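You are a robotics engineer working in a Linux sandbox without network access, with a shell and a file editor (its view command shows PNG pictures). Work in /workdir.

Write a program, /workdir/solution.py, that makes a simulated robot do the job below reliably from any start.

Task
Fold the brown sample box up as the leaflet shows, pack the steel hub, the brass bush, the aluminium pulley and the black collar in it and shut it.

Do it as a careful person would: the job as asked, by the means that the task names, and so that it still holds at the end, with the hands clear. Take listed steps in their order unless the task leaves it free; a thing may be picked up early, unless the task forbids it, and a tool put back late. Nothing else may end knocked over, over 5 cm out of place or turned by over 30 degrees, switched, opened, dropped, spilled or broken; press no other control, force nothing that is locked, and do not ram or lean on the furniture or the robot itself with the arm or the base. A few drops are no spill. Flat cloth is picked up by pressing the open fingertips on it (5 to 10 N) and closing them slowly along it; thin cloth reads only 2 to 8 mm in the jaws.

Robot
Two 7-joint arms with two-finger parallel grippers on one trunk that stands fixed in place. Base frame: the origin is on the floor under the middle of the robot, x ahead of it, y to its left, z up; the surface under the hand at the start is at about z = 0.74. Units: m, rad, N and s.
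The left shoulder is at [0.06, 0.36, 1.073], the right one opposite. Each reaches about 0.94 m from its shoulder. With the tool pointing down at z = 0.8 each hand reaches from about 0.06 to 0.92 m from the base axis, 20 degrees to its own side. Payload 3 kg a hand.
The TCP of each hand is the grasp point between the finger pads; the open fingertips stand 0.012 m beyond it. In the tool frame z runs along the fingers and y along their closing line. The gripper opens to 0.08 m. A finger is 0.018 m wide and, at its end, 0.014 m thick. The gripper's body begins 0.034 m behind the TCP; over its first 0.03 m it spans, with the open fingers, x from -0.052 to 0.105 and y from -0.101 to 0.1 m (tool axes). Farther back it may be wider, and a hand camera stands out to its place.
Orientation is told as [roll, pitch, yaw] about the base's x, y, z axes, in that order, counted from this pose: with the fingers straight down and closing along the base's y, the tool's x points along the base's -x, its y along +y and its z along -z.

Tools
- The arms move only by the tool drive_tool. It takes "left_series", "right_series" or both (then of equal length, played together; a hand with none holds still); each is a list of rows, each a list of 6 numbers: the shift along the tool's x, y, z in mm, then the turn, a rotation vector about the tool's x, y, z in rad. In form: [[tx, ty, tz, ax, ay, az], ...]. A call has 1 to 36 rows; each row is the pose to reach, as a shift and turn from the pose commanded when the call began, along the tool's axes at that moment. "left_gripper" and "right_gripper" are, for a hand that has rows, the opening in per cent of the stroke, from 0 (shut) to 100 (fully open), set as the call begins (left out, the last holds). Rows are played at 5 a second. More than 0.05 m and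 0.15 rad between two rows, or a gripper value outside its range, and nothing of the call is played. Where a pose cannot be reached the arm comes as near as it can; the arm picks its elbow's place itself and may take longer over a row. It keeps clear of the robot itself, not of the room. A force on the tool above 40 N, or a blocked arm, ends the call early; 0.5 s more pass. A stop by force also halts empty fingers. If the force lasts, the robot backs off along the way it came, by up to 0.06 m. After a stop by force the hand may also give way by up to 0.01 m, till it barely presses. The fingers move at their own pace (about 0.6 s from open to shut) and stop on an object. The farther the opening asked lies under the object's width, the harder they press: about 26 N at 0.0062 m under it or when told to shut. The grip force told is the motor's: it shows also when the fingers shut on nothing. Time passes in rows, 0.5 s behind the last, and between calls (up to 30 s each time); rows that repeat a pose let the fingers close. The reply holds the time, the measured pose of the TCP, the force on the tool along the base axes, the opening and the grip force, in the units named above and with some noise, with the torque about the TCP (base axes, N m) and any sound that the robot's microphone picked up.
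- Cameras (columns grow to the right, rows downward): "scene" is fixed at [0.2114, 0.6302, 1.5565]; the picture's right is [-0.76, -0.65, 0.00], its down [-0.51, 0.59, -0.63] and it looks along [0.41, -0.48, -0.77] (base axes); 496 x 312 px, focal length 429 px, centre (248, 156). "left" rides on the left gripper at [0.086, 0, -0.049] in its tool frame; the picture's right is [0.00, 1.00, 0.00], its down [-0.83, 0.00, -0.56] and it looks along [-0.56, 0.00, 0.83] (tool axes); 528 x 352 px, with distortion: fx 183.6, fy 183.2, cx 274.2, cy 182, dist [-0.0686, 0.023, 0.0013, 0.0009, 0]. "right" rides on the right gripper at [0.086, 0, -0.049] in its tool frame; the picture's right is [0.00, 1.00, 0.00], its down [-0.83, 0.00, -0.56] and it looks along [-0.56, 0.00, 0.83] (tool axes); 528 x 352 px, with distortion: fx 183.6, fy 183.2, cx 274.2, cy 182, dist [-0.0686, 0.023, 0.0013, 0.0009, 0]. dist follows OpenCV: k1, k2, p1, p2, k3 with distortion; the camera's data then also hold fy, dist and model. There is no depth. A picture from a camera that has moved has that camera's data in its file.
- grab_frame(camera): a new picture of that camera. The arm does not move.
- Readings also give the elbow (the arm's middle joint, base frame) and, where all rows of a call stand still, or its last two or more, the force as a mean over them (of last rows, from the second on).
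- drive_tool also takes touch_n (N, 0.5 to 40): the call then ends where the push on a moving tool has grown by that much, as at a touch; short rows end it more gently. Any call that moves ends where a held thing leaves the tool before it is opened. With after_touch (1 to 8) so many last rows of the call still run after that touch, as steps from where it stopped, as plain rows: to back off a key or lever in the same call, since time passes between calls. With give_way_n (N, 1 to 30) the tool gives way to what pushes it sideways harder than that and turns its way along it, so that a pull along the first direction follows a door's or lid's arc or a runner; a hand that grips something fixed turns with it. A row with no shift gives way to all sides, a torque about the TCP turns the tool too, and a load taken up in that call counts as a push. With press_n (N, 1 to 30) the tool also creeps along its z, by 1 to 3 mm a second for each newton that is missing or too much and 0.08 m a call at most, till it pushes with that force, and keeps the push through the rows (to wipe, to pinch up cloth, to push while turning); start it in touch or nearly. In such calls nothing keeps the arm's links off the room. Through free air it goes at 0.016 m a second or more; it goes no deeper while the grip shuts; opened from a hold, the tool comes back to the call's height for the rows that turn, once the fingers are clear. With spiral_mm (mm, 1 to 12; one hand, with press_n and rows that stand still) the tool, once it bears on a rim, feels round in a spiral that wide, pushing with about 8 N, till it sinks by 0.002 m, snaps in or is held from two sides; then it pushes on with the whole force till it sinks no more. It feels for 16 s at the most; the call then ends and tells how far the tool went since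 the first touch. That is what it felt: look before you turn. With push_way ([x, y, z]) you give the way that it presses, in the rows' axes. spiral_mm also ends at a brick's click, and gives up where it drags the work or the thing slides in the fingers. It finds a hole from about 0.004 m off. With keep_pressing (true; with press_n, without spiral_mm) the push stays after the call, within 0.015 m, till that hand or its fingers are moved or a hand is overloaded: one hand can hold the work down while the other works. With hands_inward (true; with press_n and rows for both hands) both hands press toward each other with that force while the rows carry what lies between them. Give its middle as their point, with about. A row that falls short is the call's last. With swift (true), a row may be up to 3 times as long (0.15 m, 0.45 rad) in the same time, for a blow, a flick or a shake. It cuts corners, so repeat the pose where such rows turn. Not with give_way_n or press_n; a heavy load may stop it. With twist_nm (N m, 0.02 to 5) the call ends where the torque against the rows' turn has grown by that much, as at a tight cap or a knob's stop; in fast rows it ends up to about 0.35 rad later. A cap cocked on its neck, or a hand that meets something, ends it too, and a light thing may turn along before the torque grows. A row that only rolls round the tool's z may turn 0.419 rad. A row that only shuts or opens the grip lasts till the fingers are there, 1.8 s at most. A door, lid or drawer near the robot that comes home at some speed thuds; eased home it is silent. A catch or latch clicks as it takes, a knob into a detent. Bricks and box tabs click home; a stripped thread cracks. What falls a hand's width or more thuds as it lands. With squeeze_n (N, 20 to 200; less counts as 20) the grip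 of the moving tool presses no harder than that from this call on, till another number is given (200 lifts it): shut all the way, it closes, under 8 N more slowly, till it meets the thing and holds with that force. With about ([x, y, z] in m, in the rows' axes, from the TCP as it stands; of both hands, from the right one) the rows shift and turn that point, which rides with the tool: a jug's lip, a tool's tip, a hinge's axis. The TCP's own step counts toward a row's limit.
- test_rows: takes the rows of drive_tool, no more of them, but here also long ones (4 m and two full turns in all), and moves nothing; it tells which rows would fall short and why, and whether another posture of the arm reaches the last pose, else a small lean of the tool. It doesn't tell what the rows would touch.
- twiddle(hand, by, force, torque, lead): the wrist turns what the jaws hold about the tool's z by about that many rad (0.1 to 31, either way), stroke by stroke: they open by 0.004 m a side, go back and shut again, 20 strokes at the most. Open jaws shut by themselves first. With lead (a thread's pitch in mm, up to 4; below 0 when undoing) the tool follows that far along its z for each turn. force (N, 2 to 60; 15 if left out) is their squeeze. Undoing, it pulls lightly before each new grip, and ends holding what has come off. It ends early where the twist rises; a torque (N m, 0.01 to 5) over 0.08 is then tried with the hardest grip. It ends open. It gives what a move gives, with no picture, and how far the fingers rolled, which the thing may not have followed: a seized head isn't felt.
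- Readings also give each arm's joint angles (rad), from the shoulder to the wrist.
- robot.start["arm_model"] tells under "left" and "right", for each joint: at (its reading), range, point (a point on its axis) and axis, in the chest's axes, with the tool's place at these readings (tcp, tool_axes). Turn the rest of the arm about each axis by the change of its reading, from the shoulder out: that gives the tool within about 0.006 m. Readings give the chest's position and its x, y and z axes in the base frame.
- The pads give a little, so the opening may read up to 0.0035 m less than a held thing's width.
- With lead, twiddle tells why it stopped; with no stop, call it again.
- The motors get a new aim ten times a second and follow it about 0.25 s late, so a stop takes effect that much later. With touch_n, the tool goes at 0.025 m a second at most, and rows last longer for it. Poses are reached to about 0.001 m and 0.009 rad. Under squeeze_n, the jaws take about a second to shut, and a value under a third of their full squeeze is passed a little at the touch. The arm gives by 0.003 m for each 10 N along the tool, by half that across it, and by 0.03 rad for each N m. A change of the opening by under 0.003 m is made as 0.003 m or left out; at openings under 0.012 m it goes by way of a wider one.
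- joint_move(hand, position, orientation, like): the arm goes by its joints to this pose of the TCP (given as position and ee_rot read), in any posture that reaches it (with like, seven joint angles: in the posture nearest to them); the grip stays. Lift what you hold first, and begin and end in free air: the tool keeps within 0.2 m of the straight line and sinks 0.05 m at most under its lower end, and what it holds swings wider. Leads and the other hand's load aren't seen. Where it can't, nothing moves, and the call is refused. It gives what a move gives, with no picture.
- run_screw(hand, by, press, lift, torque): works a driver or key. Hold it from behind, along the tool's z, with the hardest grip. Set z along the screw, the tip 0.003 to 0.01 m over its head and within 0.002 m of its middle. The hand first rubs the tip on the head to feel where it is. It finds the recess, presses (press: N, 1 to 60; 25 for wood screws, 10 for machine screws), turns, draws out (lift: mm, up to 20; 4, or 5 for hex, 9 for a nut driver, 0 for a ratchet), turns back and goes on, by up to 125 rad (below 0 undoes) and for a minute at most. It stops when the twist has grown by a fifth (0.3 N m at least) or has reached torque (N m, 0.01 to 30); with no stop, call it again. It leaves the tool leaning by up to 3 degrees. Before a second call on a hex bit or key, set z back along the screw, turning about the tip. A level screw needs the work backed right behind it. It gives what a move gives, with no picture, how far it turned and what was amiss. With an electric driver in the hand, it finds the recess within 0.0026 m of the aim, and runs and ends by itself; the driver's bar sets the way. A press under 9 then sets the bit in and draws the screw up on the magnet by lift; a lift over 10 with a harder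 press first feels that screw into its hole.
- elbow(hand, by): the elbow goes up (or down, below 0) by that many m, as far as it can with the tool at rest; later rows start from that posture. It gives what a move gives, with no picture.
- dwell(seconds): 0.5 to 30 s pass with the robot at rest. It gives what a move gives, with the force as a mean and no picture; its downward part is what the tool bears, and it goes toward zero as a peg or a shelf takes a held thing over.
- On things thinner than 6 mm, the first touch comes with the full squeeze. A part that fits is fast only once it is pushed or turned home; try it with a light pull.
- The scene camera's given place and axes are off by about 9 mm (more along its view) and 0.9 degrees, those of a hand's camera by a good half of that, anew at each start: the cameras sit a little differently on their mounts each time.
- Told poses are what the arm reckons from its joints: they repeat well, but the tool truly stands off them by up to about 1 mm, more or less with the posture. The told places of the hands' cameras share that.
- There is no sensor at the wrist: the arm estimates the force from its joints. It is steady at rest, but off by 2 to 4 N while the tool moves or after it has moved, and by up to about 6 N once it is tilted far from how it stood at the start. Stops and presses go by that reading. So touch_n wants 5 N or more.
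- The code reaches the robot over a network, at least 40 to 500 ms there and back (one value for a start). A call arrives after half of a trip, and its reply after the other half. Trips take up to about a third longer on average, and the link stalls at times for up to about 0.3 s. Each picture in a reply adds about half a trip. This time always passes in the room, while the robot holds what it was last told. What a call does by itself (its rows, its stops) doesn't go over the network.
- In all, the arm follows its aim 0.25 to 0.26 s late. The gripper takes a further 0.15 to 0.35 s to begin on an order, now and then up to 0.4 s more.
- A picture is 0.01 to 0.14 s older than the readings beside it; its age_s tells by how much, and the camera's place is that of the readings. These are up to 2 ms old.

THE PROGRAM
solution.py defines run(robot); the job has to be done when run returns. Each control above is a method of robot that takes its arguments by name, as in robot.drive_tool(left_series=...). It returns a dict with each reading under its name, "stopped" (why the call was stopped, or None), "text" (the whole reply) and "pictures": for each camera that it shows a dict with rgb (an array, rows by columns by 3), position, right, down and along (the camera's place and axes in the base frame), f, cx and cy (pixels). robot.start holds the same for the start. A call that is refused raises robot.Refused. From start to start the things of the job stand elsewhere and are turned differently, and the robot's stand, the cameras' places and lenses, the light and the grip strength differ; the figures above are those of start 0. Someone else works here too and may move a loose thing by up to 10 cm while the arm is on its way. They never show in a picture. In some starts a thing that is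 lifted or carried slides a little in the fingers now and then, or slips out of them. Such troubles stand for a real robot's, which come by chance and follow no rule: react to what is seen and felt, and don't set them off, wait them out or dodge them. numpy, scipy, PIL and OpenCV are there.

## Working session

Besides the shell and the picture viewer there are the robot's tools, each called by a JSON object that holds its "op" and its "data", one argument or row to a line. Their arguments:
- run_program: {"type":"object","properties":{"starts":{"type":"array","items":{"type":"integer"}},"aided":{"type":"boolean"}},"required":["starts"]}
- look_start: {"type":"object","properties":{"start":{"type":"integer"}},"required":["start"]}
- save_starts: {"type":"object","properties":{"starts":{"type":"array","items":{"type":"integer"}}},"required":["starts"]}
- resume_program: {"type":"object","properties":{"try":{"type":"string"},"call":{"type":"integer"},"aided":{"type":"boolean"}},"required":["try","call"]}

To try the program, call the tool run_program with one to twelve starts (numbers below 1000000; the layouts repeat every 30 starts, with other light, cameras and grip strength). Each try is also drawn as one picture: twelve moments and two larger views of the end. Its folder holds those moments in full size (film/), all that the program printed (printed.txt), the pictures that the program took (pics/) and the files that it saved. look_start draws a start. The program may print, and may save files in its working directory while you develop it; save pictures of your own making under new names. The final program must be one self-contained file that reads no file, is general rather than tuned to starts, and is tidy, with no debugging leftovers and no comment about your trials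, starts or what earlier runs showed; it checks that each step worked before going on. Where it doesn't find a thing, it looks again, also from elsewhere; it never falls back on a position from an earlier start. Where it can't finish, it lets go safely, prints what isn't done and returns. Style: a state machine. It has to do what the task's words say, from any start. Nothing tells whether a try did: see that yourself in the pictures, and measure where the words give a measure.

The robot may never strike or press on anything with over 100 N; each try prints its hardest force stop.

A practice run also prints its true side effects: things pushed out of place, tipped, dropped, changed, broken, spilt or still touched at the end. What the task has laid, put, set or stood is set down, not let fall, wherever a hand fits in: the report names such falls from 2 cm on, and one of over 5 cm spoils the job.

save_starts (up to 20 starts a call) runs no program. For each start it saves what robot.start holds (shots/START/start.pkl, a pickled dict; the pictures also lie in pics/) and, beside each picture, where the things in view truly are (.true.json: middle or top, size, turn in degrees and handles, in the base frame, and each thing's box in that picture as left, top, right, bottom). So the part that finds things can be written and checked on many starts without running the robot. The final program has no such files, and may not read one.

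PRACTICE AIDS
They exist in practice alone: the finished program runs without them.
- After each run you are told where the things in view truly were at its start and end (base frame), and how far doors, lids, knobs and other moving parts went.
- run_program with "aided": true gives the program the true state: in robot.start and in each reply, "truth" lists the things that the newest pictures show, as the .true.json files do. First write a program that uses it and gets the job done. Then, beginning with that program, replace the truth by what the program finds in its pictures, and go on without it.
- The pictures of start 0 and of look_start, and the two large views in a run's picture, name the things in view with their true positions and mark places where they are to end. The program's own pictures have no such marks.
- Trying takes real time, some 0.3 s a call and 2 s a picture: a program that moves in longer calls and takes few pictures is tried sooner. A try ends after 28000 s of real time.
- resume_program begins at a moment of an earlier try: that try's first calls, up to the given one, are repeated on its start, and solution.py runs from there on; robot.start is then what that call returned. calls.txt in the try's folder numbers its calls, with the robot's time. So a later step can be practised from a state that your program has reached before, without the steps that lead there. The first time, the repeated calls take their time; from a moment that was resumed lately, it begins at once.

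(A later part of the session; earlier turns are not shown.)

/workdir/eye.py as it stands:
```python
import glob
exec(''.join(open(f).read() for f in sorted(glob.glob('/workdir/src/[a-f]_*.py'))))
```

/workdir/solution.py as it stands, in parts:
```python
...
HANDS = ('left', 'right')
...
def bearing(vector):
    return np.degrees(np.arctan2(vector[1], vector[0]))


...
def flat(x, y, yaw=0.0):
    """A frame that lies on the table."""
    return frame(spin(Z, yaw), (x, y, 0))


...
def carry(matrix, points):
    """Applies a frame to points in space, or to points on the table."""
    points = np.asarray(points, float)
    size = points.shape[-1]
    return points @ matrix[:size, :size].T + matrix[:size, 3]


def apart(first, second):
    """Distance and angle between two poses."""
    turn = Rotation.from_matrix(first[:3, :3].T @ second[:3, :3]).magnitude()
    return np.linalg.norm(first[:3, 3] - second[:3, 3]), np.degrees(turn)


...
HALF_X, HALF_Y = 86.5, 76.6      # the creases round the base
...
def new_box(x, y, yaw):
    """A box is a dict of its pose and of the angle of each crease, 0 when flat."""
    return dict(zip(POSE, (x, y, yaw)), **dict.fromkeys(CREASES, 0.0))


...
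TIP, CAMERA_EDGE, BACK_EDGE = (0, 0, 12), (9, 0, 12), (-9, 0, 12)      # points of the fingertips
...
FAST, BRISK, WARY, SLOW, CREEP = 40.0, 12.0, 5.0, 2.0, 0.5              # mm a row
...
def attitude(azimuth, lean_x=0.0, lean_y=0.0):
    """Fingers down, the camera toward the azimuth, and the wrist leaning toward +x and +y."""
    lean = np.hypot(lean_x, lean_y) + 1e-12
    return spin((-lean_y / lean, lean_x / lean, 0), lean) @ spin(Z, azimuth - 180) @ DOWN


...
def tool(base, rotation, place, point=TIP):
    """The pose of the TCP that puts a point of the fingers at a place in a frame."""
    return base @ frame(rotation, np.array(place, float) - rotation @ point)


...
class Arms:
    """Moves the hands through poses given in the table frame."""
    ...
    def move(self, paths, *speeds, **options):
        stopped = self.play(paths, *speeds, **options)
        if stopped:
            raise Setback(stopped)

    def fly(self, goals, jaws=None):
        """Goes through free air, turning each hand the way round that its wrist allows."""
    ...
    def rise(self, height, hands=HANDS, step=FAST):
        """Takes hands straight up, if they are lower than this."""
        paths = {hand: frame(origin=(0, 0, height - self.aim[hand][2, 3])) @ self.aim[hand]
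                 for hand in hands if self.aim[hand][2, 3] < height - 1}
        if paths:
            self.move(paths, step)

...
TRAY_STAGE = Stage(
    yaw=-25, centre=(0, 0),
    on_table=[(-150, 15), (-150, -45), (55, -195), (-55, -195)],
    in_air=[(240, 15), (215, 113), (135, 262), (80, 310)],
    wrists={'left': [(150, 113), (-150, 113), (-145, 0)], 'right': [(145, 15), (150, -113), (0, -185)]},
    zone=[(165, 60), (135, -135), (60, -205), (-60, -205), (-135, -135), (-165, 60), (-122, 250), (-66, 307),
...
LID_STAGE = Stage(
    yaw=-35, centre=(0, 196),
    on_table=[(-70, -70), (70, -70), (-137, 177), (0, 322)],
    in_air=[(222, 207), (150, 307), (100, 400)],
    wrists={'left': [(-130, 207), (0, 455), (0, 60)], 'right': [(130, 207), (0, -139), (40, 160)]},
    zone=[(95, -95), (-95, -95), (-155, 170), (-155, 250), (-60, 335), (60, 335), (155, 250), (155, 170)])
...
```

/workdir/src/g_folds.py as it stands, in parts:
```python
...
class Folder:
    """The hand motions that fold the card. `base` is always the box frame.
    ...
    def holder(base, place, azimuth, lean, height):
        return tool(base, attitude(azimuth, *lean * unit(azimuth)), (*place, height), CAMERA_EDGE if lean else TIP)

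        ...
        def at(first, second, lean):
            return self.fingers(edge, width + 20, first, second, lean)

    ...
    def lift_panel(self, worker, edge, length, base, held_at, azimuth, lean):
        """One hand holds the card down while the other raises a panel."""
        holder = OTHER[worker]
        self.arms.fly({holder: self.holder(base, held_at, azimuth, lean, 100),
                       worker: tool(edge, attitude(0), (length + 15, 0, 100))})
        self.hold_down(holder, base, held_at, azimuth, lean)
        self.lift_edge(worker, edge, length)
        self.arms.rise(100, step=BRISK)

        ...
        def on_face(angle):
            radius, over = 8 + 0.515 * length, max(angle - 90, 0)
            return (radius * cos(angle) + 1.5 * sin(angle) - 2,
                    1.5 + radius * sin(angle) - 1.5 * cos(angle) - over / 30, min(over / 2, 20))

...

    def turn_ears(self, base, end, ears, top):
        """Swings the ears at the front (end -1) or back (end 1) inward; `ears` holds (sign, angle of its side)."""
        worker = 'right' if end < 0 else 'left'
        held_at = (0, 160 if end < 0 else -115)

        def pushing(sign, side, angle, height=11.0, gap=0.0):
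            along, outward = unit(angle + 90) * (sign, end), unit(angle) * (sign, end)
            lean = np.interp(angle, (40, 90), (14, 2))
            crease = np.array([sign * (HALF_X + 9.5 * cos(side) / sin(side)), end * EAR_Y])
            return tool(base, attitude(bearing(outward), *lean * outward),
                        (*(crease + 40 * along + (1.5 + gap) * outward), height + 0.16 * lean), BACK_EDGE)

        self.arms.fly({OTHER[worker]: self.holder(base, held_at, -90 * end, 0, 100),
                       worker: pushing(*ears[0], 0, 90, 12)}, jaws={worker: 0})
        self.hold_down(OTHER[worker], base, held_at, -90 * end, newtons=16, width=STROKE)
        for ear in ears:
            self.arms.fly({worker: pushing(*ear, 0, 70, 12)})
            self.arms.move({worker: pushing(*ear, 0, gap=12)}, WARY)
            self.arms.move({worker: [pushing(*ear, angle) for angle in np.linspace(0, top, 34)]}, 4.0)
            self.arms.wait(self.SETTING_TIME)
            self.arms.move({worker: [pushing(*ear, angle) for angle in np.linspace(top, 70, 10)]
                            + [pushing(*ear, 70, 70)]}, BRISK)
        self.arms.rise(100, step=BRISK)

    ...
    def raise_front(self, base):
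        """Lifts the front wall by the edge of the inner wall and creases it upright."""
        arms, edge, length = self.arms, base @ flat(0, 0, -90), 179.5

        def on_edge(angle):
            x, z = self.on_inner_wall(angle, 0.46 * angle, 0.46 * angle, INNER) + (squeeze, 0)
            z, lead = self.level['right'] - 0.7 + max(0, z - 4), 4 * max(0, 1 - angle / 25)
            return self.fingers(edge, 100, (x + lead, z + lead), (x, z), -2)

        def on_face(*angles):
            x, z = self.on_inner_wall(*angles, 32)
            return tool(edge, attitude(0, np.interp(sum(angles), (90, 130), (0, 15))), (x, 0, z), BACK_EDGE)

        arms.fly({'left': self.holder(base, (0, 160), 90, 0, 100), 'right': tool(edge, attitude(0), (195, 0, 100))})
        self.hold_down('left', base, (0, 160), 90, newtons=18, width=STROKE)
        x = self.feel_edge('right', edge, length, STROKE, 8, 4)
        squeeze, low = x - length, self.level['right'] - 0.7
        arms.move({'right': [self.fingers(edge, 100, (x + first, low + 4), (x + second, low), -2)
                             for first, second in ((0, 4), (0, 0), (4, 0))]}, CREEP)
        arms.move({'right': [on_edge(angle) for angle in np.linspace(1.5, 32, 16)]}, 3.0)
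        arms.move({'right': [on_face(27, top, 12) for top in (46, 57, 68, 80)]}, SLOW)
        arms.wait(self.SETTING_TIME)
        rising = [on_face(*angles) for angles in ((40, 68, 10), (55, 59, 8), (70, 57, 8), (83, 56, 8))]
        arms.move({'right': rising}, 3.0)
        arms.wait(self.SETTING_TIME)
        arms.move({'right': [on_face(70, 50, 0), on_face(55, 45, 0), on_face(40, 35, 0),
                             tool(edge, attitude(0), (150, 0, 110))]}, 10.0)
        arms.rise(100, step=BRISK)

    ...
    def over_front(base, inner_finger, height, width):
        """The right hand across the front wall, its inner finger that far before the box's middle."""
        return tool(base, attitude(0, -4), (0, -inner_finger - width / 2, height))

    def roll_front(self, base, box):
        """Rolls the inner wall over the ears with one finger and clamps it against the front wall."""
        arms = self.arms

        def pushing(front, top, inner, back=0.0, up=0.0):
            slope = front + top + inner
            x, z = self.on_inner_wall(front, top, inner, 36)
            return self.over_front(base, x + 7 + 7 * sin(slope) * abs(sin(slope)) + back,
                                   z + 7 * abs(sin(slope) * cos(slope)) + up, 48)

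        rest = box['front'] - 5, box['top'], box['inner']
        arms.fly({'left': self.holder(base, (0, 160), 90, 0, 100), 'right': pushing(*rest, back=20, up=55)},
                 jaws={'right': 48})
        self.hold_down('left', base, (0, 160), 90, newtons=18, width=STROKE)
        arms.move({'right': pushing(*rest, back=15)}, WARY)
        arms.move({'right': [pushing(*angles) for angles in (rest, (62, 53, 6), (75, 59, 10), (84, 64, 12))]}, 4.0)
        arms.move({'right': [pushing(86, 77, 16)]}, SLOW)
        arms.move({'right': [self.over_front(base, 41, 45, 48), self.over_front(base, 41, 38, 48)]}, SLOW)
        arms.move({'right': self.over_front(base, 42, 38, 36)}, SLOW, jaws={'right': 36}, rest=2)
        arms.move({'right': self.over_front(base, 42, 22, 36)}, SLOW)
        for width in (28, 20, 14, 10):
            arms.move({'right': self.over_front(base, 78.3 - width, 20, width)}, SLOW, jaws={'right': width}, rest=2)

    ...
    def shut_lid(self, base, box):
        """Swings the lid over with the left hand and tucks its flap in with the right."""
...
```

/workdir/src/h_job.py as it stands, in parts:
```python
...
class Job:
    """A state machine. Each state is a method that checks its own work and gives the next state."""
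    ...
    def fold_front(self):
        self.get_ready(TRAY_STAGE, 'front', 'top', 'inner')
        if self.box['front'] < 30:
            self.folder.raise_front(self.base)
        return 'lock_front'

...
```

{"op": "run_program", "data": {
  "starts": [1,4,6],
  "aided": true
}}

```text
start 1: the program ran to its end; ended at 867 s after 324 calls; force stops 2, the hardest at 43 N; side effects: none; picture: runs/081_start1/film.png
truly, at the start (base frame, m): brown sample box middle [0.664, 0.223, 0.741], turned 13.0 degrees; steel hub middle [0.481, -0.196, 0.75], turned 3.0 degrees; brown sample box inside top [0.664, 0.225, 0.743], turned 13.0 degrees; brass bush middle [0.643, 0.001, 0.75], turned -10.0 degrees; aluminium pulley middle [0.643, -0.072, 0.75], turned -78.0 degrees; black collar middle [0.503, 0.011, 0.748], turned 73.0 degrees; brown sample box left back ear middle [0.534, 0.296, 0.741], turned to 0.0 degrees (shut 90.0, open 0.0); brown sample box left side middle [0.556, 0.198, 0.741], turned to 0.0 degrees (shut 90.0, open 0.0); brown sample box left lid wing middle [0.522, 0.395, 0.741], turned to 0.0 degrees (shut 90.0, open 0.0); brown sample box left front ear middle [0.579, 0.099, 0.741], turned to -0.0 degrees (shut 90.0, open 0.0); brown sample box back wall middle [0.641, 0.321, 0.741], turned to -0.0 degrees (shut 90.0, open 0.0); brown sample box lid middle [0.62, 0.415, 0.741], turned to 0.0 degrees (shut 90.0, open 0.0); brown sample box inner wall middle [0.699, 0.072, 0.741], turned to 0.0 degrees (shut 90.0, open 0.0); brown sample box wall top middle [0.693, 0.098, 0.741], turned to -0.0 degrees (shut 90.0, open 0.0); brown sample box front wall middle [0.687, 0.125, 0.741], turned to -0.0 degrees (shut 90.0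, open 0.0); brown sample box lid flap middle [0.6, 0.503, 0.741], turned to 0.0 degrees (shut 90.0, open 0.0)
truly, at the end (base frame, m): brown sample box middle [0.567, 0.104, 0.742], turned -26.0 degrees; steel hub middle [0.436, -0.251, 0.75], turned 3.0 degrees; brown sample box inside top [0.568, 0.105, 0.743], turned -26.0 degrees; brass bush middle [0.757, -0.075, 0.75], turned -10.0 degrees; aluminium pulley middle [0.698, -0.13, 0.75], turned -78.0 degrees; black collar middle [0.645, -0.183, 0.748], turned 73.0 degrees; brown sample box left back ear middle [0.543, 0.2, 0.77], turned to 83.9 degrees (shut 90.0, open 0.0); brown sample box lid middle [0.654, 0.28, 0.741], turned to -0.0 degrees (shut 90.0, open 0.0); brown sample box back wall middle [0.612, 0.194, 0.742], turned to 0.0 degrees (shut 90.0, open 0.0); brown sample box inner wall middle [0.523, 0.014, 0.813], turned to 2.0 degrees (shut 90.0, open 0.0); brown sample box left lid wing middle [0.565, 0.327, 0.742], turned to 0.1 degrees (shut 90.0, open 0.0); brown sample box right back ear middle [0.659, 0.143, 0.77], turned to 83.9 degrees (shut 90.0, open 0.0); brown sample box wall top middle [0.522, 0.012, 0.786], turned to 33.1 degrees (shut 90.0, open 0.0); brown sample box lid flap middle [0.694, 0.361, 0.742], turned to 0.0 degrees (shut 90.0, open 0.0); brown sample box right lid wing middle [0.745, 0.238, 0.742], turned to 0.1 degrees (shut 90.0, open 0.0); brown sample box front wall middle [0.528, 0.023, 0.762], turned to 58.4 degrees (shut 90.0, open 0.0)
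truly, parts that move: brown sample box left back ear turns from 90 (shut) to 0 (open) degrees: 0 at the start, -22.5 to 142.1 on the way, 83.9 at the end; brown sample box left side turns from 90 (shut) to 0 (open) degrees: 0 at the start, 0 to 145.8 on the way, 79.4 at the end; brown sample box left lid wing turns from 90 (shut) to 0 (open) degrees: 0 at the start, 0 to 0.1 on the way, 0.1 at the end; brown sample box left front ear turns from 90 (shut) to 0 (open) degrees: -0 at the start, -22.1 to 142 on the way, 84.2 at the end; brown sample box back wall turns from 90 (shut) to 0 (open) degrees: -0 at the start, -0.1 to 7.4 on the way, 0 at the end; brown sample box lid turns from 90 (shut) to 0 (open) degrees: 0 at the start, 0 to 0.1 on the way, -0 at the end; brown sample box inner wall turns from 90 (shut) to 0 (open) degrees: 0 at the start, -1.1 to 14.3 on the way, 2 at the end; brown sample box wall top turns from 90 (shut) to 0 (open) degrees: -0 at the start, -0 to 60.8 on the way, 33.1 at the end
[0] == survey 
[24] == lay_blank  [[540.0, 48.0], [484.0, -112.0]]
[141] == fold_sides 
[201] == fold_ears Ls87 Rs86 Lf-9 Rf-7 Lb-10 Rb-7
[246] == fold_front Ls82 Rs79 Lf84 Rf83 Lb84 Rb84
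[269] == lock_front Ls82 Rs79 Lf84 Rf85 Lb84 Rb84 F58 Top28
Setback while locking the inner wall: stopped in row 7 (right hand): the force on the tool passed its limit at 43 N (the readings are from after the stop); the commanded pose is now the measured one
[287] == lock_front Ls75 Rs76 Lf84 Rf85 Lb84 Rb84 F58 Top31
Setback while locking the inner wall: stopped in row 3 (left hand): the force on the tool passed its limit at 40 N (the readings are from after the stop); the commanded pose is now the measured one
Not done: locking the inner wall, folding the wings, folding the flap, folding the back wall up, packing the parts, shutting the lid
[324] end Ls79 Rs76 Lf84 Rf85 Lb84 Rb84 F58 Top33 In2 clicks0 [  38.  -376.1   10. ] [248.9 -76.9  10. ] [ 220.1 -152.3   10. ] [ 195.8 -223.2    8. ]

start 4: the program ran to its end; ended at 296 s after 148 calls; force stops 0; side effects: none; picture: runs/081_start4/film.png
truly, at the start (base frame, m): brown sample box middle [0.51, 0.124, 0.741], turned -28.0 degrees; steel hub middle [0.645, -0.054, 0.75], turned 148.0 degrees; brown sample box inside top [0.511, 0.126, 0.743], turned -28.0 degrees; brass bush middle [0.529, -0.131, 0.75], turned -128.0 degrees; aluminium pulley middle [0.455, -0.132, 0.75], turned -108.0 degrees; black collar middle [0.297, -0.079, 0.748], turned 157.0 degrees; brown sample box lid middle [0.602, 0.298, 0.741], turned to 0.0 degrees (shut 90.0, open 0.0); brown sample box back wall middle [0.557, 0.213, 0.741], turned to -0.0 degrees (shut 90.0, open 0.0); brown sample box right lid wing middle [0.692, 0.254, 0.741], turned to 0.0 degrees (shut 90.0, open 0.0); brown sample box right back ear middle [0.655, 0.161, 0.741], turned to 0.0 degrees (shut 90.0, open 0.0); brown sample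 box left lid wing middle [0.514, 0.347, 0.741], turned to 0.0 degrees (shut 90.0, open 0.0); brown sample box lid flap middle [0.644, 0.378, 0.741], turned to 0.0 degrees (shut 90.0, open 0.0); brown sample box left back ear middle [0.459, 0.264, 0.741], turned to 0.0 degrees (shut 90.0, open 0.0); brown sample box right side middle [0.608, 0.072, 0.741], turned to 0.0 degrees (shut 90.0, open 0.0); brown sample box left side middle [0.412, 0.176, 0.741], turned to 0.0 degrees (shut 90.0, open 0.0); leaflet middle [0.852, 0.084, 0.873], turned -88.0 degrees
truly, at the end (base frame, m): brown sample box middle [0.491, 0.05, 0.742], turned -25.0 degrees; steel hub middle [0.681, -0.079, 0.75], turned 127.0 degrees; brown sample box inside top [0.492, 0.052, 0.743], turned -25.0 degrees; brass bush middle [0.596, -0.163, 0.75], turned -129.0 degrees; aluminium pulley middle [0.536, -0.214, 0.75], turned -88.0 degrees; black collar middle [0.324, -0.223, 0.748], turned 157.0 degrees; brown sample box left back ear middle [0.435, 0.188, 0.742], turned to 0.0 degrees (shut 90.0, open 0.0); brown sample box left lid wing middle [0.487, 0.273, 0.742], turned to 0.0 degrees (shut 90.0, open 0.0); brown sample box left side middle [0.391, 0.098, 0.742], turned to 0.0 degrees (shut 90.0, open 0.0); brown sample box right front ear middle [0.547, -0.09, 0.742], turned to 0.0 degrees (shut 90.0, open 0.0); brown sample box front wall middle [0.448, -0.041, 0.742], turned to 0.0 degrees (shut 90.0, open 0.0); brown sample box wall top middle [0.436, -0.065, 0.742], turned to 0.0 degrees (shut 90.0, open 0.0); brown sample box inner wall middle [0.425, -0.09, 0.742], turned to 0.0 degrees (shut 90.0, open 0.0); brown sample box back wall middle [0.535, 0.141, 0.742], turned to -0.0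 degrees (shut 90.0, open 0.0); brown sample box right side middle [0.591, 0.003, 0.742], turned to 0.0 degrees (shut 90.0, open 0.0); brown sample box lid middle [0.576, 0.227, 0.741], turned to 0.0 degrees (shut 90.0, open 0.0)
truly, parts that move: brown sample box lid turns from 90 (shut) to 0 (open) degrees: 0 at the start, 0 to 0 on the way, 0 at the end; brown sample box back wall turns from 90 (shut) to 0 (open) degrees: -0 at the start, -0 to -0 on the way, -0 at the end; brown sample box right lid wing turns from 90 (shut) to 0 (open) degrees: 0 at the start, 0 to 0 on the way, 0 at the end; brown sample box right back ear turns from 90 (shut) to 0 (open) degrees: 0 at the start, 0 to 0 on the way, 0 at the end; brown sample box left lid wing turns from 90 (shut) to 0 (open) degrees: 0 at the start, 0 to 0 on the way, 0 at the end; brown sample box lid flap turns from 90 (shut) to 0 (open) degrees: 0 at the start, 0 to 0 on the way, 0 at the end; brown sample box left back ear turns from 90 (shut) to 0 (open) degrees: 0 at the start, 0 to 0 on the way, 0 at the end; brown sample box right side turns from 90 (shut) to 0 (open) degrees: 0 at the start, 0 to 0 on the way, 0 at the end
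[0] == survey 
[24] == lay_blank  [[492.0, 48.0], [412.0, -112.0]]
[124] == fold_sides 
Setback while folding the sides up: the left hand could not get to its place
[136] == fold_sides 
Setback while folding the sides up: the left hand could not get to its place
Not done: folding the sides up, turning the ears in, folding the front wall up, locking the inner wall, folding the wings, folding the flap, folding the back wall up, packing the parts, shutting the lid
[148] end  clicks0 [227.1 -34.6  10. ] [ 186.7 -147.1   10. ] [ 154.6 -219.    10. ] [ -32.7 -318.6    8. ]

start 6: the program ran to its end; ended at 903 s after 376 calls; force stops 4, the hardest at 44 N; side effects: none; picture: runs/081_start6/film.png
truly, at the start (base frame, m): brown sample box middle [0.568, 0.298, 0.741], turned 168.0 degrees; steel hub middle [0.537, -0.09, 0.75], turned 76.0 degrees; brown sample box inside top [0.568, 0.296, 0.743], turned 168.0 degrees; brass bush middle [0.825, -0.072, 0.75], turned 110.0 degrees; aluminium pulley middle [0.708, -0.077, 0.75], turned 73.0 degrees; black collar middle [0.642, -0.183, 0.748], turned -103.0 degrees; brown sample box left side middle [0.677, 0.275, 0.741], turned to 0.0 degrees (shut 90.0, open 0.0); brown sample box front wall middle [0.589, 0.396, 0.741], turned to -0.0 degrees (shut 90.0, open 0.0); brown sample box back wall middle [0.548, 0.199, 0.741], turned to -0.0 degrees (shut 90.0, open 0.0); brown sample box left front ear middle [0.697, 0.376, 0.741], turned to -0.0 degrees (shut 90.0, open 0.0); brown sample box left back ear middle [0.656, 0.177, 0.741], turned to 0.0 degrees (shut 90.0, open 0.0); brown sample box wall top middle [0.594, 0.423, 0.741], turned to -0.0 degrees (shut 90.0, open 0.0); brown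 sample box lid flap middle [0.51, 0.016, 0.741], turned to 0.0 degrees (shut 90.0, open 0.0); brown sample box right side middle [0.46, 0.32, 0.741], turned to 0.0 degrees (shut 90.0, open 0.0); brown sample box inner wall middle [0.6, 0.45, 0.741], turned to 0.0 degrees (shut 90.0, open 0.0); leaflet middle [0.891, 0.212, 0.873], turned -91.0 degrees
truly, at the end (base frame, m): brown sample box middle [0.587, 0.053, 0.742], turned -25.0 degrees; steel hub middle [0.684, -0.344, 0.75], turned 76.0 degrees; brown sample box inside top [0.588, 0.055, 0.743], turned -25.0 degrees; brass bush middle [0.825, -0.072, 0.75], turned 110.0 degrees; black collar middle [0.741, -0.291, 0.748], turned -104.0 degrees; brown sample box lid middle [0.67, 0.231, 0.741], turned to -0.0 degrees (shut 90.0, open 0.0); brown sample box inner wall middle [0.545, -0.037, 0.813], turned to 5.4 degrees (shut 90.0, open 0.0); brown sample box left back ear middle [0.561, 0.15, 0.77], turned to 83.6 degrees (shut 90.0, open 0.0); brown sample box left lid wing middle [0.581, 0.276, 0.742], turned to 0.1 degrees (shut 90.0, open 0.0); brown sample box back wall middle [0.63, 0.145, 0.742], turned to -0.0 degrees (shut 90.0, open 0.0); brown sample box wall top middle [0.544, -0.039, 0.786], turned to 31.4 degrees (shut 90.0, open 0.0); brown sample box right back ear middle [0.678, 0.095, 0.77], turned to 83.8 degrees (shut 90.0, open 0.0); brown sample box lid flap middle [0.709, 0.314, 0.742], turned to 0.0 degrees (shut 90.0, open 0.0); brown sample box right lid wing middle [0.762, 0.191, 0.742], turned to 0.1 degrees (shut 90.0, open 0.0); brown sample box front wall middle [0.55, -0.028, 0.762], turned to 58.6 degrees (shut 90.0, open 0.0); brown sample box right front ear middle [0.612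, -0.042, 0.77], turned to 85.2 degrees (shut 90.0, open 0.0)
truly, parts that move: brown sample box left side turns from 90 (shut) to 0 (open) degrees: 0 at the start, 0 to 146.7 on the way, 79.6 at the end; brown sample box front wall turns from 90 (shut) to 0 (open) degrees: -0 at the start, -0 to 101.7 on the way, 58.6 at the end; brown sample box back wall turns from 90 (shut) to 0 (open) degrees: -0 at the start, -0.2 to 7.9 on the way, -0 at the end; brown sample box left front ear turns from 90 (shut) to 0 (open) degrees: -0 at the start, -24.6 to 145.4 on the way, 86.4 at the end; brown sample box left back ear turns from 90 (shut) to 0 (open) degrees: 0 at the start, -25 to 142.2 on the way, 83.6 at the end; brown sample box wall top turns from 90 (shut) to 0 (open) degrees: -0 at the start, -0 to 59.2 on the way, 31.4 at the end; brown sample box lid flap turns from 90 (shut) to 0 (open) degrees: 0 at the start, 0 to 0 on the way, 0 at the end; brown sample box right side turns from 90 (shut) to 0 (open) degrees: 0 at the start, 0 to 145.3 on the way, 75.3 at the end
[0] == survey 
[24] == lay_blank  [[564.0, 8.0], [516.0, -280.0]]
[194] == fold_sides 
[251] == fold_ears Ls87 Rs86 Lf-11 Rf-8 Lb-11 Rb-8
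[296] == fold_front Ls80 Rs82 Lf86 Rf84 Lb84 Rb84
[319] == lock_front Ls80 Rs82 Lf86 Rf85 Lb84 Rb84 F58 Top28
Setback while locking the inner wall: stopped in row 6 (right hand): the force on the tool passed its limit at 40 N (the readings are from after the stop); the commanded pose is now the measured one
[337] == lock_front Ls75 Rs75 Lf86 Rf85 Lb84 Rb84 F58 Top30
Setback while locking the inner wall: stopped in row 6 (right hand): the force on the tool passed its limit at 44 N (the readings are from after the stop); the commanded pose is now the measured one
Not done: locking the inner wall, folding the wings, folding the flap, folding the back wall up, packing the parts, shutting the lid
[376] end Ls80 Rs75 Lf86 Rf85 Lb84 Rb84 F59 Top31 In5 clicks0 [ 255.2 -319.4   10. ] [268.3 -13.3  10. ] [ 313.  -144.8   10. ] [ 284.6 -247.3    8. ]
```

```bash
cd /workdir && ls -l --time-style=full-iso runs/081_start*/state_0.pkl runs/081_start*/rec.pkl | cut -c24-; for s in 1 6; do awk '/== fold_front/,/Setback/' runs/081_start$s/trace.txt | grep -v "hold_down\|feel_edge\|views_from" | cut -c1-170; done; awk '/== fold_sides/,/Setback/' runs/081_start4/trace.txt | cut -c1-250
```

```text
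t 35734764 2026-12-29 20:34:25.980220101 +0000 runs/081_start1/rec.pkl
t     1410 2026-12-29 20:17:24.449512380 +0000 runs/081_start1/state_0.pkl
t 20099348 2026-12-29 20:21:35.288196272 +0000 runs/081_start4/rec.pkl
t     1410 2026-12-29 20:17:24.487091708 +0000 runs/081_start4/state_0.pkl
t 44110590 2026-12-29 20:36:12.948223408 +0000 runs/081_start6/rec.pkl
t     1410 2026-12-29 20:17:24.719441764 +0000 runs/081_start6/state_0.pkl
# [246] == fold_front Ls82 Rs79 Lf84 Rf83 Lb84 Rb84
# [249] look err(-0.2,0.1,0.1) fit0.87 F0+2 Top0-6 In-0-0
250 t657 raise_front:959/fly:631 L(-1.2,159.6,100.3)F(-0,1,-1)w80 R(0.5,-196.2,100.3)F(0,1,-2)w79 |  
262 t685 fold_front:1361/raise_front:963 R(-1.0,-190.8,2.8)F(1,-6,2)w79 |  
263 t692 fold_front:1361/raise_front:965 R(-1.2,-155.5,69.3)F(-1,-5,-0)w80 | F27 Top23 In14 
264 t697 fold_front:1361/raise_front:966 R(-1.6,-114.8,56.7)F(0,-4,1)w79 | F52 Top29 In-1 B3 
265 t708 raise_front:967/wait:569 |  
266 t713 fold_front:1361/raise_front:969 R(-1.5,-64.4,70.7)F(1,-6,4)w79 | Lf132 Rf146 F99 Top42 In0 B7 
267 t724 raise_front:970/wait:569 | Lf125 Rf135 F101 Top37 
268 t728 fold_front:1361/raise_front:971 R(-1.1,-151.7,109.6)F(0,1,-2)w79 | F58 Top28 B-0 
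269 t730 raise_front:973/rise:649 L(-1.5,159.2,89.0)F(-1,1,1)w80 | Lf84 Rf85 
# [269] == lock_front Ls82 Rs79 Lf84 Rf85 Lb84 Rb84 F58 Top28
# [272] look err(-0.0,0.7,0.2) fit0.68 F58-2 Top28+1 In0+2
273 t738 roll_front:991/fly:631 L(-0.3,160.4,100.2)F(-0,0,0)w80 R(0.5,-171.2,137.7)F(2,1,-1)w47 |  
279 t752 lock_front:1368/roll_front:994 R(-0.1,-165.6,83.1)F(-1,1,-1)w47 |  
280 t758 lock_front:1368/roll_front:995 R(-0.4,-75.3,68.8)F(0,-2,1)w47 | Lf119 Rf119 F97 Top51 In7 B1 
281 t760 lock_front:1368/roll_front:996 R(-0.3,-71.0,59.1)F(-2,-11,14)w45 | Lf129 Rf131 F99 Top54 In12 
282 t762 lock_front:1368/roll_front:997 R(-0.5,-71.3,59.0)F(-0,0,4)w47 | Lf130 Top57 In10  STOP stopped in row 7 (right hand): the force on the tool passed its limit at 4
!! Setback while locking the inner wall: stopped in row 7 (right hand): the force on the tool passed its limit at 43 N (the readings are from after the stop); the command
# [296] == fold_front Ls80 Rs82 Lf86 Rf84 Lb84 Rb84
# [299] look err(-0.5,0.7,0.1) fit0.83 F0+2 Top0-6 In-0+0
300 t709 raise_front:959/fly:631 L(-0.7,160.2,99.8)F(0,1,-1)w80 R(-1.3,-193.7,99.8)F(2,0,1)w80 |  
312 t734 fold_front:1361/raise_front:963 R(-2.7,-190.3,2.4)F(3,-8,4)w80 | F1 
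313 t741 fold_front:1361/raise_front:965 R(-2.6,-154.1,69.7)F(2,-5,-1)w80 | F27 Top25 In14 
314 t746 fold_front:1361/raise_front:966 R(-3.0,-113.5,57.7)F(3,-4,2)w80 | F52 Top32 In-0 B4 
315 t757 raise_front:967/wait:569 |  
316 t762 fold_front:1361/raise_front:969 R(-2.1,-63.2,71.6)F(3,-7,4)w80 | Lf133 Rf146 F100 Top44 B8 
317 t772 raise_front:970/wait:569 | Lf134 Rf136 F102 Top38 
318 t776 fold_front:1361/raise_front:971 R(-2.8,-151.2,109.9)F(2,0,0)w80 | F58 Top28 B-0 
319 t778 raise_front:973/rise:649 L(-1.6,160.2,88.2)F(-1,-1,-1)w80 | Lf86 Rf85 
# [319] == lock_front Ls80 Rs82 Lf86 Rf85 Lb84 Rb84 F58 Top28
# [322] look err(-0.4,1.2,0.1) fit0.66 F58-2 Top28+1 In1+3
323 t784 roll_front:991/fly:631 L(-0.6,160.9,100.4)F(1,0,0)w80 R(-1.7,-168.8,137.8)F(2,1,1)w48 |  
329 t796 lock_front:1368/roll_front:994 R(-1.7,-163.9,83.5)F(2,-0,1)w48 |  
330 t802 lock_front:1368/roll_front:995 R(-2.7,-74.1,68.9)F(3,-3,4)w48 | Lf120 Rf121 F97 Top52 In7 B1 
331 t804 lock_front:1368/roll_front:996 R(-1.9,-70.4,59.4)F(0,-15,17)w46 | Lf128 Rf130 F99 Top54 In12 B0 
332 t806 lock_front:1368/roll_front:997 R(-1.9,-71.8,60.0)F(1,-3,7)w48 | Top57 In10  STOP stopped in row 6 (right hand): the force on the tool passed its limit at 40 N (t
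!! Setback while locking the inner wall: stopped in row 6 (right hand): the force on the tool passed its limit at 40 N (the readings are from after the stop); the command
# [124] == fold_sides 
125 t257 views_from:1168/fly:631 L(0.8,260.0,169.5)F(-0,2,-1)w80 R(0.5,-120.2,170.0)F(0,-1,-1)w80 |  
# [127] look err(0.3,0.7,0.1) fit0.92 Ls0-1 Rs0-1
128 t262 lift_panel:885/fly:631 L(-114.3,49.8,116.3)F(-1,3,1)w80 R(30.5,-21.5,102.2)F(-1,-2,-1)w80 |  left hand out of reach, approached as far as the arm can: row 12 (row 12: the arm would meet the other arm; short by 0.011 m and 0.052 rad)
129 t263 lift_panel:885/fly:631 L(-114.2,50.1,116.3)F(-1,3,1)w80 |  left hand out of reach, approached as far as the arm can: row 1 (row 1: the arm would meet the other arm; short by 0.019 m and 0.087 rad)
130 t264 lift_panel:885/fly:631 L(-114.2,50.1,116.3)F(-1,3,1)w80 |  left hand out of reach, approached as far as the arm can: row 1 (row 1: the arm would meet the other arm; short by 0.019 m and 0.087 rad)
131 t265 lift_panel:885/fly:631 L(-114.2,50.1,116.3)F(-1,3,1)w80 |  left hand out of reach, approached as far as the arm can: row 1 (row 1: the arm would meet the other arm; short by 0.025 m and 0.122 rad)
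!! Setback while folding the sides up: the left hand could not get to its place
# [136] == fold_sides 
137 t278 views_from:1168/fly:631 L(0.9,260.9,169.3)F(-0,0,-1)w80 R(0.4,-119.3,169.8)F(-1,-1,0)w80 |  
# [139] look err(0.3,0.5,0.0) fit0.93 Ls0-1 Rs0-1
140 t283 lift_panel:885/fly:631 L(-115.1,48.8,116.3)F(-1,3,0)w80 R(30.0,-20.9,102.6)F(-0,-2,-0)w80 |  left hand out of reach, approached as far as the arm can: row 12 (row 12: the arm would meet the other arm; short by 0.009 m and 0.052 rad)
141 t284 lift_panel:885/fly:631 L(-114.9,49.2,116.2)F(-1,3,0)w80 |  left hand out of reach, approached as far as the arm can: row 1 (row 1: the arm would meet the other arm; short by 0.025 m and 0.122 rad)
142 t285 lift_panel:885/fly:631 L(-114.9,49.2,116.2)F(-1,3,0)w80 |  left hand out of reach, approached as far as the arm can: row 1 (row 1: the arm would meet the other arm; short by 0.025 m and 0.122 rad)
143 t286 lift_panel:885/fly:631 L(-114.9,49.2,116.2)F(-1,3,0)w80 |  left hand out of reach, approached as far as the arm can: row 1 (row 1: the arm would meet the other arm; short by 0.025 m and 0.122 rad)
!! Setback while folding the sides up: the left hand could not get to its place
```

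```bash
cd /workdir && sed -n 128,130p runs/081_start4/calls.txt | cut -c1-300; cat kin.py; grep -l "would meet" runs/*/printed.txt runs/*/trace.txt; grep -c "would meet" runs/08*/trace.txt; grep -h "short by\|STOP" runs/081_start[16]/trace.txt | cut -c1-330
```

```text
128 261.6 s drive_tool
129 262.7 s drive_tool
130 263.7 s drive_tool
import numpy as np,pickle
from scipy.spatial.transform import Rotation as Rot
AM=pickle.load(open('/workdir/shots/13/start.pkl','rb'))['arm_model']
def fk(h,q,am=AM):
    m=am[h]; R=np.eye(3); t=np.zeros(3); pts=[]; axs=[]
    for p,a,q0,qi in zip(m['point'],m['axis'],m['at'],q):
        p=np.array(p); a=np.array(a)/np.linalg.norm(a)
        pts.append(R@p+t); axs.append(R@a)
        Ri=Rot.from_rotvec(a*(qi-q0)).as_matrix()
        t=R@(p-Ri@p)+t; R=R@Ri
    return np.array(pts)+[0,0,1.073],np.array(axs),R@m['tcp']+t+[0,0,1.073],R@np.array(m['tool_axes']).T
def segd(a,b,c,d):
    s=np.linspace(0,1,41)[:,None]; P=a+(b-a)*s; Q=c+(d-c)*s
    D=np.linalg.norm(P[:,None]-Q[None],axis=-1); i=np.unravel_index(D.argmin(),D.shape); return D.min(),i[0]/40,i[1]/40
def segs(h,q):
    p,a,t,R=fk(h,q)
    return {'fore':(p[3],p[4]),'wr':(p[4],p[6]),'fl':(p[6]-R[:,2]*0.05,t-R[:,2]*0.1)}
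runs/025_start24/printed.txt
runs/081_start4/trace.txt
runs/080_start1/trace.txt:0
runs/081_start1/trace.txt:0
runs/081_start4/trace.txt:10
runs/081_start6/trace.txt:0
282 t762 lock_front:1368/roll_front:997 R(-0.5,-71.3,59.0)F(-0,0,4)w47 | Lf130 Top57 In10  STOP stopped in row 7 (right hand): the force on the tool passed its limit at 43 N (the readings are from after the
319 t855 lock_front:1368/roll_front:997 R(-0.7,-74.8,60.6)F(-1,0,5)w47 | Lf117 Rf118 Top60 In10  STOP stopped in row 3 (left hand): the force on the tool passed its limit at 40 N (the readings are from after the 
102 t198 lay:1295/drag:1280 L(-5.6,-100.8,3.1)F(-1,-0,1)w80 |   STOP stopped in row 15 (left hand): the force on the tool passed its limit at 40 N (the readings are from after the
119 t225 lay:1295/drag:1280 L(2.2,-101.3,3.1)F(0,-0,-1)w80 |   STOP stopped in row 7 (left hand): the force on the tool passed its limit at 40 N (the readings are from after the 
332 t806 lock_front:1368/roll_front:997 R(-1.9,-71.8,60.0)F(1,-3,7)w48 | Top57 In10  STOP stopped in row 6 (right hand): the force on the tool passed its limit at 40 N (the readings are from after the
371 t893 lock_front:1368/roll_front:997 R(-1.7,-72.9,59.7)F(2,1,6)w44 | Lf116 Rf116 F93 Top59  STOP stopped in row 6 (right hand): the force on the tool passed its limit at 44 N (the readings are from after the
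```

```bash
cd /workdir && python3 - <<'E'
def sub(f,a,b,n=1):
    s=open(f).read(); assert a in s,(f,a); open(f,'w').write(s.replace(a,b,n))
g='src/g_folds.py'; h='src/h_job.py'
a=open(g).read(); i=a.index("        def on_face(*angles):"); j=a.index("        arms.fly({'left': self.holder(base, (0, 160), 90, 0, 100), 'right': tool(edge")
a=a[:i]+'''        def at(*places):
            return [tool(edge, attitude(0), (x, 0, z), BACK_EDGE) for x, z in places]

'''+a[j:]
i=a.index("        arms.move({'right': [on_face(27, top, 12)"); j=a.index("        arms.rise(100, step=BRISK)",i)
a=a[:i]+'''        arms.move({'right': at((118, 73))}, 3.0)
        arms.move({'right': at((102, 50), (88, 40), (80, 38))}, 3.0)
        arms.wait(self.SETTING_TIME)
        arms.move({'right': at((95, 38), (135, 40), (145, 100))}, 10.0)
'''+a[j:]
sub(g,"xx","xx") if 0 else open(g,'w').write(a)
sub(g,'''(rest, (62, 53, 6), (75, 59, 10), (84, 64, 12))]}, 4.0)
        arms.move({'right': [pushing(86, 77, 16)]}, SLOW)
        arms.move({'right': [self.over_front(base, 41, 45, 48), self.over_front(base, 41, 38, 48)]}, SLOW)''','''(rest, (62, 40, 3), (75, 48, 8), (88, 55, 12))]}, 4.0)
        arms.move({'right': [pushing(89, 65, 13), pushing(89, 75, 15)]}, SLOW)
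        arms.move({'right': [self.over_front(base, 40, 45, 48), self.over_front(base, 40, 38, 48)]}, SLOW)''')
sub(g,'''    def turn_ears(self''','''    def square_sides(self, edges):
        """Nudges the sides upright, so that they stop the front wall."""
        def poses(*places):
            return {hand: [tool(edge, attitude(0), (x, 0, z), BACK_EDGE) for x, z in places]
                    for hand, edge in edges.items()}

        self.arms.fly({hand: path[0] for hand, path in poses((28, 80)).items()}, jaws=dict.fromkeys(edges, 70))
        self.arms.move(poses((28, 36), (14, 36)), WARY)
        self.arms.move(poses((-0.5, 36)), 1.5, rest=2)
        self.arms.move(poses((10, 36), (28, 36), (28, 90)), WARY)

    def turn_ears(self''')
sub(h,'''            self.folder.raise_front(self.base)
''','''            self.folder.square_sides(self.pair('side', HALF_X, 0))
            self.folder.raise_front(self.base)
''')
E
cat > probe.py <<'E'

# ---- probe: choreography against test_rows
import re
class Mock(Arms):
    def __init__(s,aim): s.aim=dict(aim); s.rec=[]; s.reading={'stopped':None}; s.clicks=0; s.f=np.zeros(3)
    def pose(s,h): return s.aim[h]
    def force(s,h): return 30*(np.array([s.aim[h][0,0],s.aim[h][1,0],0])+Z)
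    def width(s,h): return 9
    def wait(s,t): pass
    def play(s,paths,step=0,turn=0,jaws=None,rest=0,**o):
        paths={h:p if isinstance(p,list) else [p] for h,p in paths.items()}
        for k in range(max(map(len,paths.values()))):
            for h,p in paths.items(): s.aim[h]=p[min(k,len(p)-1)]
            s.rec.append(dict(s.aim))
def steps(stage):
    def pair(b,o,y): return {h:b@flat(s*o,y,90-90*s) for h,s in zip(HANDS,(-1,1))}
    J=Job.__new__(Job)
    def run_state(name,**angles):
        def f(F,b):
            J.arms=F.arms; J.folder=F; J.box=new_box(b[0,3],b[1,3],bearing(b[:,0])); J.box.update(angles)
            J.get_ready=lambda *a:None; J.require=lambda *a:None
            def look(*a): raise StopIteration
            J.look=look
            try: getattr(J,name)()
            except StopIteration: pass
        return f
    S=lambda *v:{'left side':v[0],'right side':v[1]}; W=lambda *v:{'left wing':v[0],'right wing':v[1]}
    if stage=='T': return dict(Ls=run_state('fold_sides'),Rs=run_state('fold_sides',**S(22,0)),cs=run_state('fold_sides',**S(22,22)),Ef=run_state('fold_ears',**S(85,85)),
        Eb=run_state('fold_ears',**S(85,85),**{'left front ear':85,'right front ear':85}),F=run_state('fold_front'),lock=run_state('lock_front',front=52,top=28))
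    return dict(Lw=run_state('fold_wings'),Rw=run_state('fold_wings',**W(22,0)),cw=run_state('fold_wings',**W(22,22)),Fl=run_state('fold_flap'),cf=run_state('fold_flap',flap=22),B=run_state('fold_back'),shut=lambda F,b:F.shut_lid(b,dict(back=43,flap=58)))
def run(robot):
    A=Arms(robot)
    for stage,x,y in PLACES:
        st=TRAY_STAGE if stage=='T' else LID_STAGE; b=flat(x,y,st.yaw+DYAW)@flat(*-st.centre); out=[]
        for name,f in steps(stage).items():
            if ONLY and name not in ONLY: continue
            M=Mock(A.aim); M.fly({'left':tool(b,attitude(90),(0,340,220) if name=='shut' else (0,260,170)),'right':tool(b,attitude(-90),(0,-120,170))}); n0=len(M.rec)
            f(Folder(M),b); rows=[A.aim]; idx=[]
            for th in (3,6,10,15,22,30,40):
                rows=[A.aim]
                for k,r in enumerate(M.rec):
                    if max(d+2*a for d,a in (apart(r[h],rows[-1][h]) for h in HANDS))>th: rows.append(r)
                if len(rows)<=37: break
            ser={}
            for h in HANDS:
                sh=np.linalg.inv(A.aim[h])@np.array([r[h] for r in rows[1:37]]); ser[h+'_series']=np.hstack([sh[:,:3,3],Rotation.from_matrix(sh[:,:3,:3]).as_rotvec()]).tolist()
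            try: t=robot.test_rows(**ser)['text']
            except robot.Refused as e: t='REF '+str(e)
            with open('probe.txt','a') as fo:
                fo.write(f"## {stage} {x} {y} {name}\n{t}\n")
                for k in sorted(set(map(int,re.findall(r'row (\d+)',t))))[:3]: fo.write(f"   row{k} "+' '.join(str(np.round(carry(np.linalg.inv(b)@rows[k][h],TIP)).astype(int)) for h in HANDS)+'\n')
E
cat > mkprobe.sh <<'E'
cd /workdir; cat src/[a-z]_*.py probe.py > solution.py; echo "DYAW=0;ONLY=None;$1" >> solution.py; python3 -c "exec(open('solution.py').read())"
E
chmod +x mkprobe.sh; ./mkprobe.sh 'PLACES=[("T",490,48),("T",600,10),("L",520,45)]'; python3 v/plan.py 2>&1 | tail -32 | cut -c1-150
```

```text
0 416.0 -396.0 [596  56] [28, 47, 8, 7] [ 532 -136] [24, 39, 31, 8] [14, 15, 14, 15] l(0,287)|l(0,287)0
1 356.0 -400.0 [532  48] [24, 52, 64, 66] [ 476 -112] [28, 52, 90, 47] [14, 15, 14, 14] l(0,287)|l(0,287)0
2 264.0 -460.0 [452  40] [36, 24, 50, 100] [380 -72] [24, 20, 91, 6] [14, 14] l(0,287)|l(0,287)0
3 300.0 -408.0 [500  48] [48, 26, 90, 94] [ 420 -112] [28, 43, 146, 20] [15, 14] l(0,287)|l(0,287)0
4 268.0 -448.0 [492  48] [72, 28, 83, 100] [ 412 -112] [52, 36, 139, 13] [14, 14, 14, 15] l(0,287)|l(0,287)0
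5 352.0 -424.0 [524   0] [20, 12, 52, 97] [ 452 -112] [8, 0, 114, 49] [16, 14] l(0,287)|l(0,287)0
6 428.0 -404.0 [588  48] [8, 0, 12, 17] [ 524 -112] [4, 0, 43, 5] [14, 15, 15] l(0,-100)l(0,-100)l(0,-100)|l(0,205)0
7 308.0 -408.0 [516  48] [56, 44, 79, 80] [ 428 -112] [28, 60, 138, 27] [14, 14, 14] l(0,287)|l(0,287)0
8 324.0 -352.0 [500 -24] [24, 19, 62, 109] [ 444 -136] [28, 26, 118, 33] [14, 14, 15, 14] l(104,147)|l(0,205)0
9 300.0 -360.0 [516  48] [64, 0, 79, 80] [ 404 -112] [12, 0, 132, 6] [14, 14, 15] l(-104,147)FAIL
10 476.0 -420.0 [628  56] [-4, 49, -22, -21] [ 572 -168] [4, 29, -13, -16] [15, 14, 12] l(-104,147)l(104,147)l(0,287)|l(0,287)0
11 372.0 -400.0 [540  16] [16, 19, 44, 75] [ 468 -112] [4, 4, 98, 54] [14, 14] l(104,147)|l(0,287)0
12 348.0 -348.0 [524  48] [24, 176, 72, 73] [ 468 -112] [28, 162, 98, 54] [14, 15, 15] l(0,287)|l(0,287)0
13 312.0 -404.0 [508  48] [44, 24, 86, 87] [ 428 -112] [24, 32, 138, 27] [14, 14, 15] l(0,287)|l(0,287)0
14 424.0 -356.0 [580  48] [4, 8, 20, 25] [ 524 -104] [8, 8, 44, 1] [15, 15, 14, 14] l(0,287)|l(0,287)0
15 372.0 -412.0 [532  48] [8, 0, 64, 66] [ 492 -184] [28, 28, 61, 64] [15, 14, 15, 15] l(-104,147)|l(0,205)0
16 408.0 -352.0 [580   0] [20, 16, 1, 46] [ 524 -120] [24, 28, 42, 8] [14, 15, 14] l(104,147)|l(0,205)0
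17 408.0 -352.0 [588  48] [28, 52, 12, 17] [ 524 -120] [24, 58, 42, 8] [14, 15, 14, 14] l(104,147)|l(0,287)0
18 316.0 -500.0 [516  48] [48, 32, 79, 80] [ 436 -112] [28, 55, 130, 35] [15] l(0,287)|l(0,287)0
19 356.0 -448.0 [532  48] [24, 39, 64, 66] [ 476 -112] [28, 32, 90, 47] [15, 15, 14] l(0,287)|l(0,287)0
20 424.0 -428.0 [580  48] [4, 0, 20, 25] [ 540 -152] [24, 40, 21, 7] [14, 14, 14, 14] l(-104,147)|l(0,205)0
21 264.0 -352.0 [436  48] [20, 14, 32, 92] [ 436 -208] [52, 28, 108, 8] [13, 14, 15, 15] l(0,287)|l(0,205)0
22 348.0 -404.0 [524  48] [24, 36, 72, 73] [ 460 -112] [20, 28, 106, 57] [14, 14, 14, 14] l(0,287)|l(0,287)0
23 308.0 -336.0 [492  48] [32, 24, 83, 100] [ 428 -112] [28, 49, 138, 27] [14, 15, 14] l(0,-100)l(104,147)l(0,287)|l(0,287)0
24 324.0 -460.0 [516  48] [40, 36, 79, 80] [ 444 -112] [28, 36, 122, 42] [15, 14] l(-104,147)l(104,147)l(0,287)|l(0,287)0
25 364.0 -404.0 [524  48] [8, 0, 72, 73] [ 484 -256] [28, 26, 45, 54] [15, 15, 14, 14] l(0,287)|l(0,205)0
26 268.0 -412.0 [492  40] [72, 24, 86, 105] [ 412 -112] [52, 28, 139, 13] [14, 14, 14, 15] l(104,147)l(0,287)|l(0,287)0
27 284.0 -360.0 [484  48] [48, 24, 76, 107] [ 412 -112] [36, 24, 139, 13] [14, 15, 14, 14] l(0,287)|l(0,287)0
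28 336.0 -456.0 [516  48] [28, 114, 79, 80] [ 452 -112] [24, 103, 114, 49] [15, 13, 14] l(0,287)|l(0,287)0
29 476.0 -456.0 [628  56] [-4, 36, -22, -21] [ 572 -168] [4, 32, -13, -16] [14, 14, 14, 14] l(0,287)|l(0,287)0
```

{"op": "run_program", "data": {
  "starts": [4],
  "aided": true
}}

```text
start 4: the program ran to its end; ended at 9 s after 21 calls; force stops 0; side effects: none; picture: runs/082_start4/film.png
truly, at the start (base frame, m): brown sample box middle [0.51, 0.124, 0.741], turned -28.0 degrees; steel hub middle [0.645, -0.054, 0.75], turned 148.0 degrees; brown sample box inside top [0.511, 0.126, 0.743], turned -28.0 degrees; brass bush middle [0.529, -0.131, 0.75], turned -128.0 degrees; aluminium pulley middle [0.455, -0.132, 0.75], turned -108.0 degrees; black collar middle [0.297, -0.079, 0.748], turned 157.0 degrees; brown sample box lid middle [0.602, 0.298, 0.741], turned to 0.0 degrees (shut 90.0, open 0.0); brown sample box back wall middle [0.557, 0.213, 0.741], turned to -0.0 degrees (shut 90.0, open 0.0); brown sample box right lid wing middle [0.692, 0.254, 0.741], turned to 0.0 degrees (shut 90.0, open 0.0); brown sample box right back ear middle [0.655, 0.161, 0.741], turned to 0.0 degrees (shut 90.0, open 0.0); brown sample box left lid wing middle [0.514, 0.347, 0.741], turned to 0.0 degrees (shut 90.0, open 0.0); brown sample box lid flap middle [0.644, 0.378, 0.741], turned to 0.0 degrees (shut 90.0, open 0.0); brown sample box left back ear middle [0.459, 0.264, 0.741], turned to 0.0 degrees (shut 90.0, open 0.0); brown sample box right side middle [0.608, 0.072, 0.741], turned to 0.0 degrees (shut 90.0, open 0.0); brown sample box left side middle [0.412, 0.176, 0.741], turned to 0.0 degrees (shut 90.0, open 0.0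); leaflet middle [0.852, 0.084, 0.873], turned -88.0 degrees
truly, at the end (base frame, m): brown sample box middle [0.51, 0.124, 0.741], turned -28.0 degrees; steel hub middle [0.645, -0.054, 0.75], turned 148.0 degrees; brown sample box inside top [0.511, 0.126, 0.743], turned -28.0 degrees; brass bush middle [0.529, -0.131, 0.75], turned -128.0 degrees; aluminium pulley middle [0.455, -0.132, 0.75], turned -108.0 degrees; black collar middle [0.297, -0.079, 0.748], turned 157.0 degrees; brown sample box lid middle [0.602, 0.298, 0.741], turned to 0.0 degrees (shut 90.0, open 0.0); brown sample box back wall middle [0.557, 0.213, 0.741], turned to -0.0 degrees (shut 90.0, open 0.0); brown sample box right lid wing middle [0.692, 0.254, 0.741], turned to 0.0 degrees (shut 90.0, open 0.0); brown sample box right back ear middle [0.655, 0.161, 0.741], turned to 0.0 degrees (shut 90.0, open 0.0); brown sample box left lid wing middle [0.514, 0.347, 0.741], turned to 0.0 degrees (shut 90.0, open 0.0); brown sample box lid flap middle [0.644, 0.378, 0.741], turned to 0.0 degrees (shut 90.0, open 0.0); brown sample box left back ear middle [0.459, 0.264, 0.741], turned to 0.0 degrees (shut 90.0, open 0.0); brown sample box right side middle [0.608, 0.072, 0.741], turned to 0.0 degrees (shut 90.0, open 0.0); brown sample box left side middle [0.412, 0.176, 0.741], turned to 0.0 degrees (shut 90.0, open 0.0); leaflet middle [0.852, 0.084, 0.873], turned -88.0 degrees
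truly, parts that move: brown sample box lid turns from 90 (shut) to 0 (open) degrees: 0 at the start, 0 to 0 on the way, 0 at the end; brown sample box back wall turns from 90 (shut) to 0 (open) degrees: -0 at the start, -0 to -0 on the way, -0 at the end; brown sample box right lid wing turns from 90 (shut) to 0 (open) degrees: 0 at the start, 0 to 0 on the way, 0 at the end; brown sample box right back ear turns from 90 (shut) to 0 (open) degrees: 0 at the start, 0 to 0 on the way, 0 at the end; brown sample box left lid wing turns from 90 (shut) to 0 (open) degrees: 0 at the start, 0 to 0 on the way, 0 at the end; brown sample box lid flap turns from 90 (shut) to 0 (open) degrees: 0 at the start, 0 to 0 on the way, 0 at the end; brown sample box left back ear turns from 90 (shut) to 0 (open) degrees: 0 at the start, 0 to 0 on the way, 0 at the end; brown sample box right side turns from 90 (shut) to 0 (open) degrees: 0 at the start, 0 to 0 on the way, 0 at the end
```

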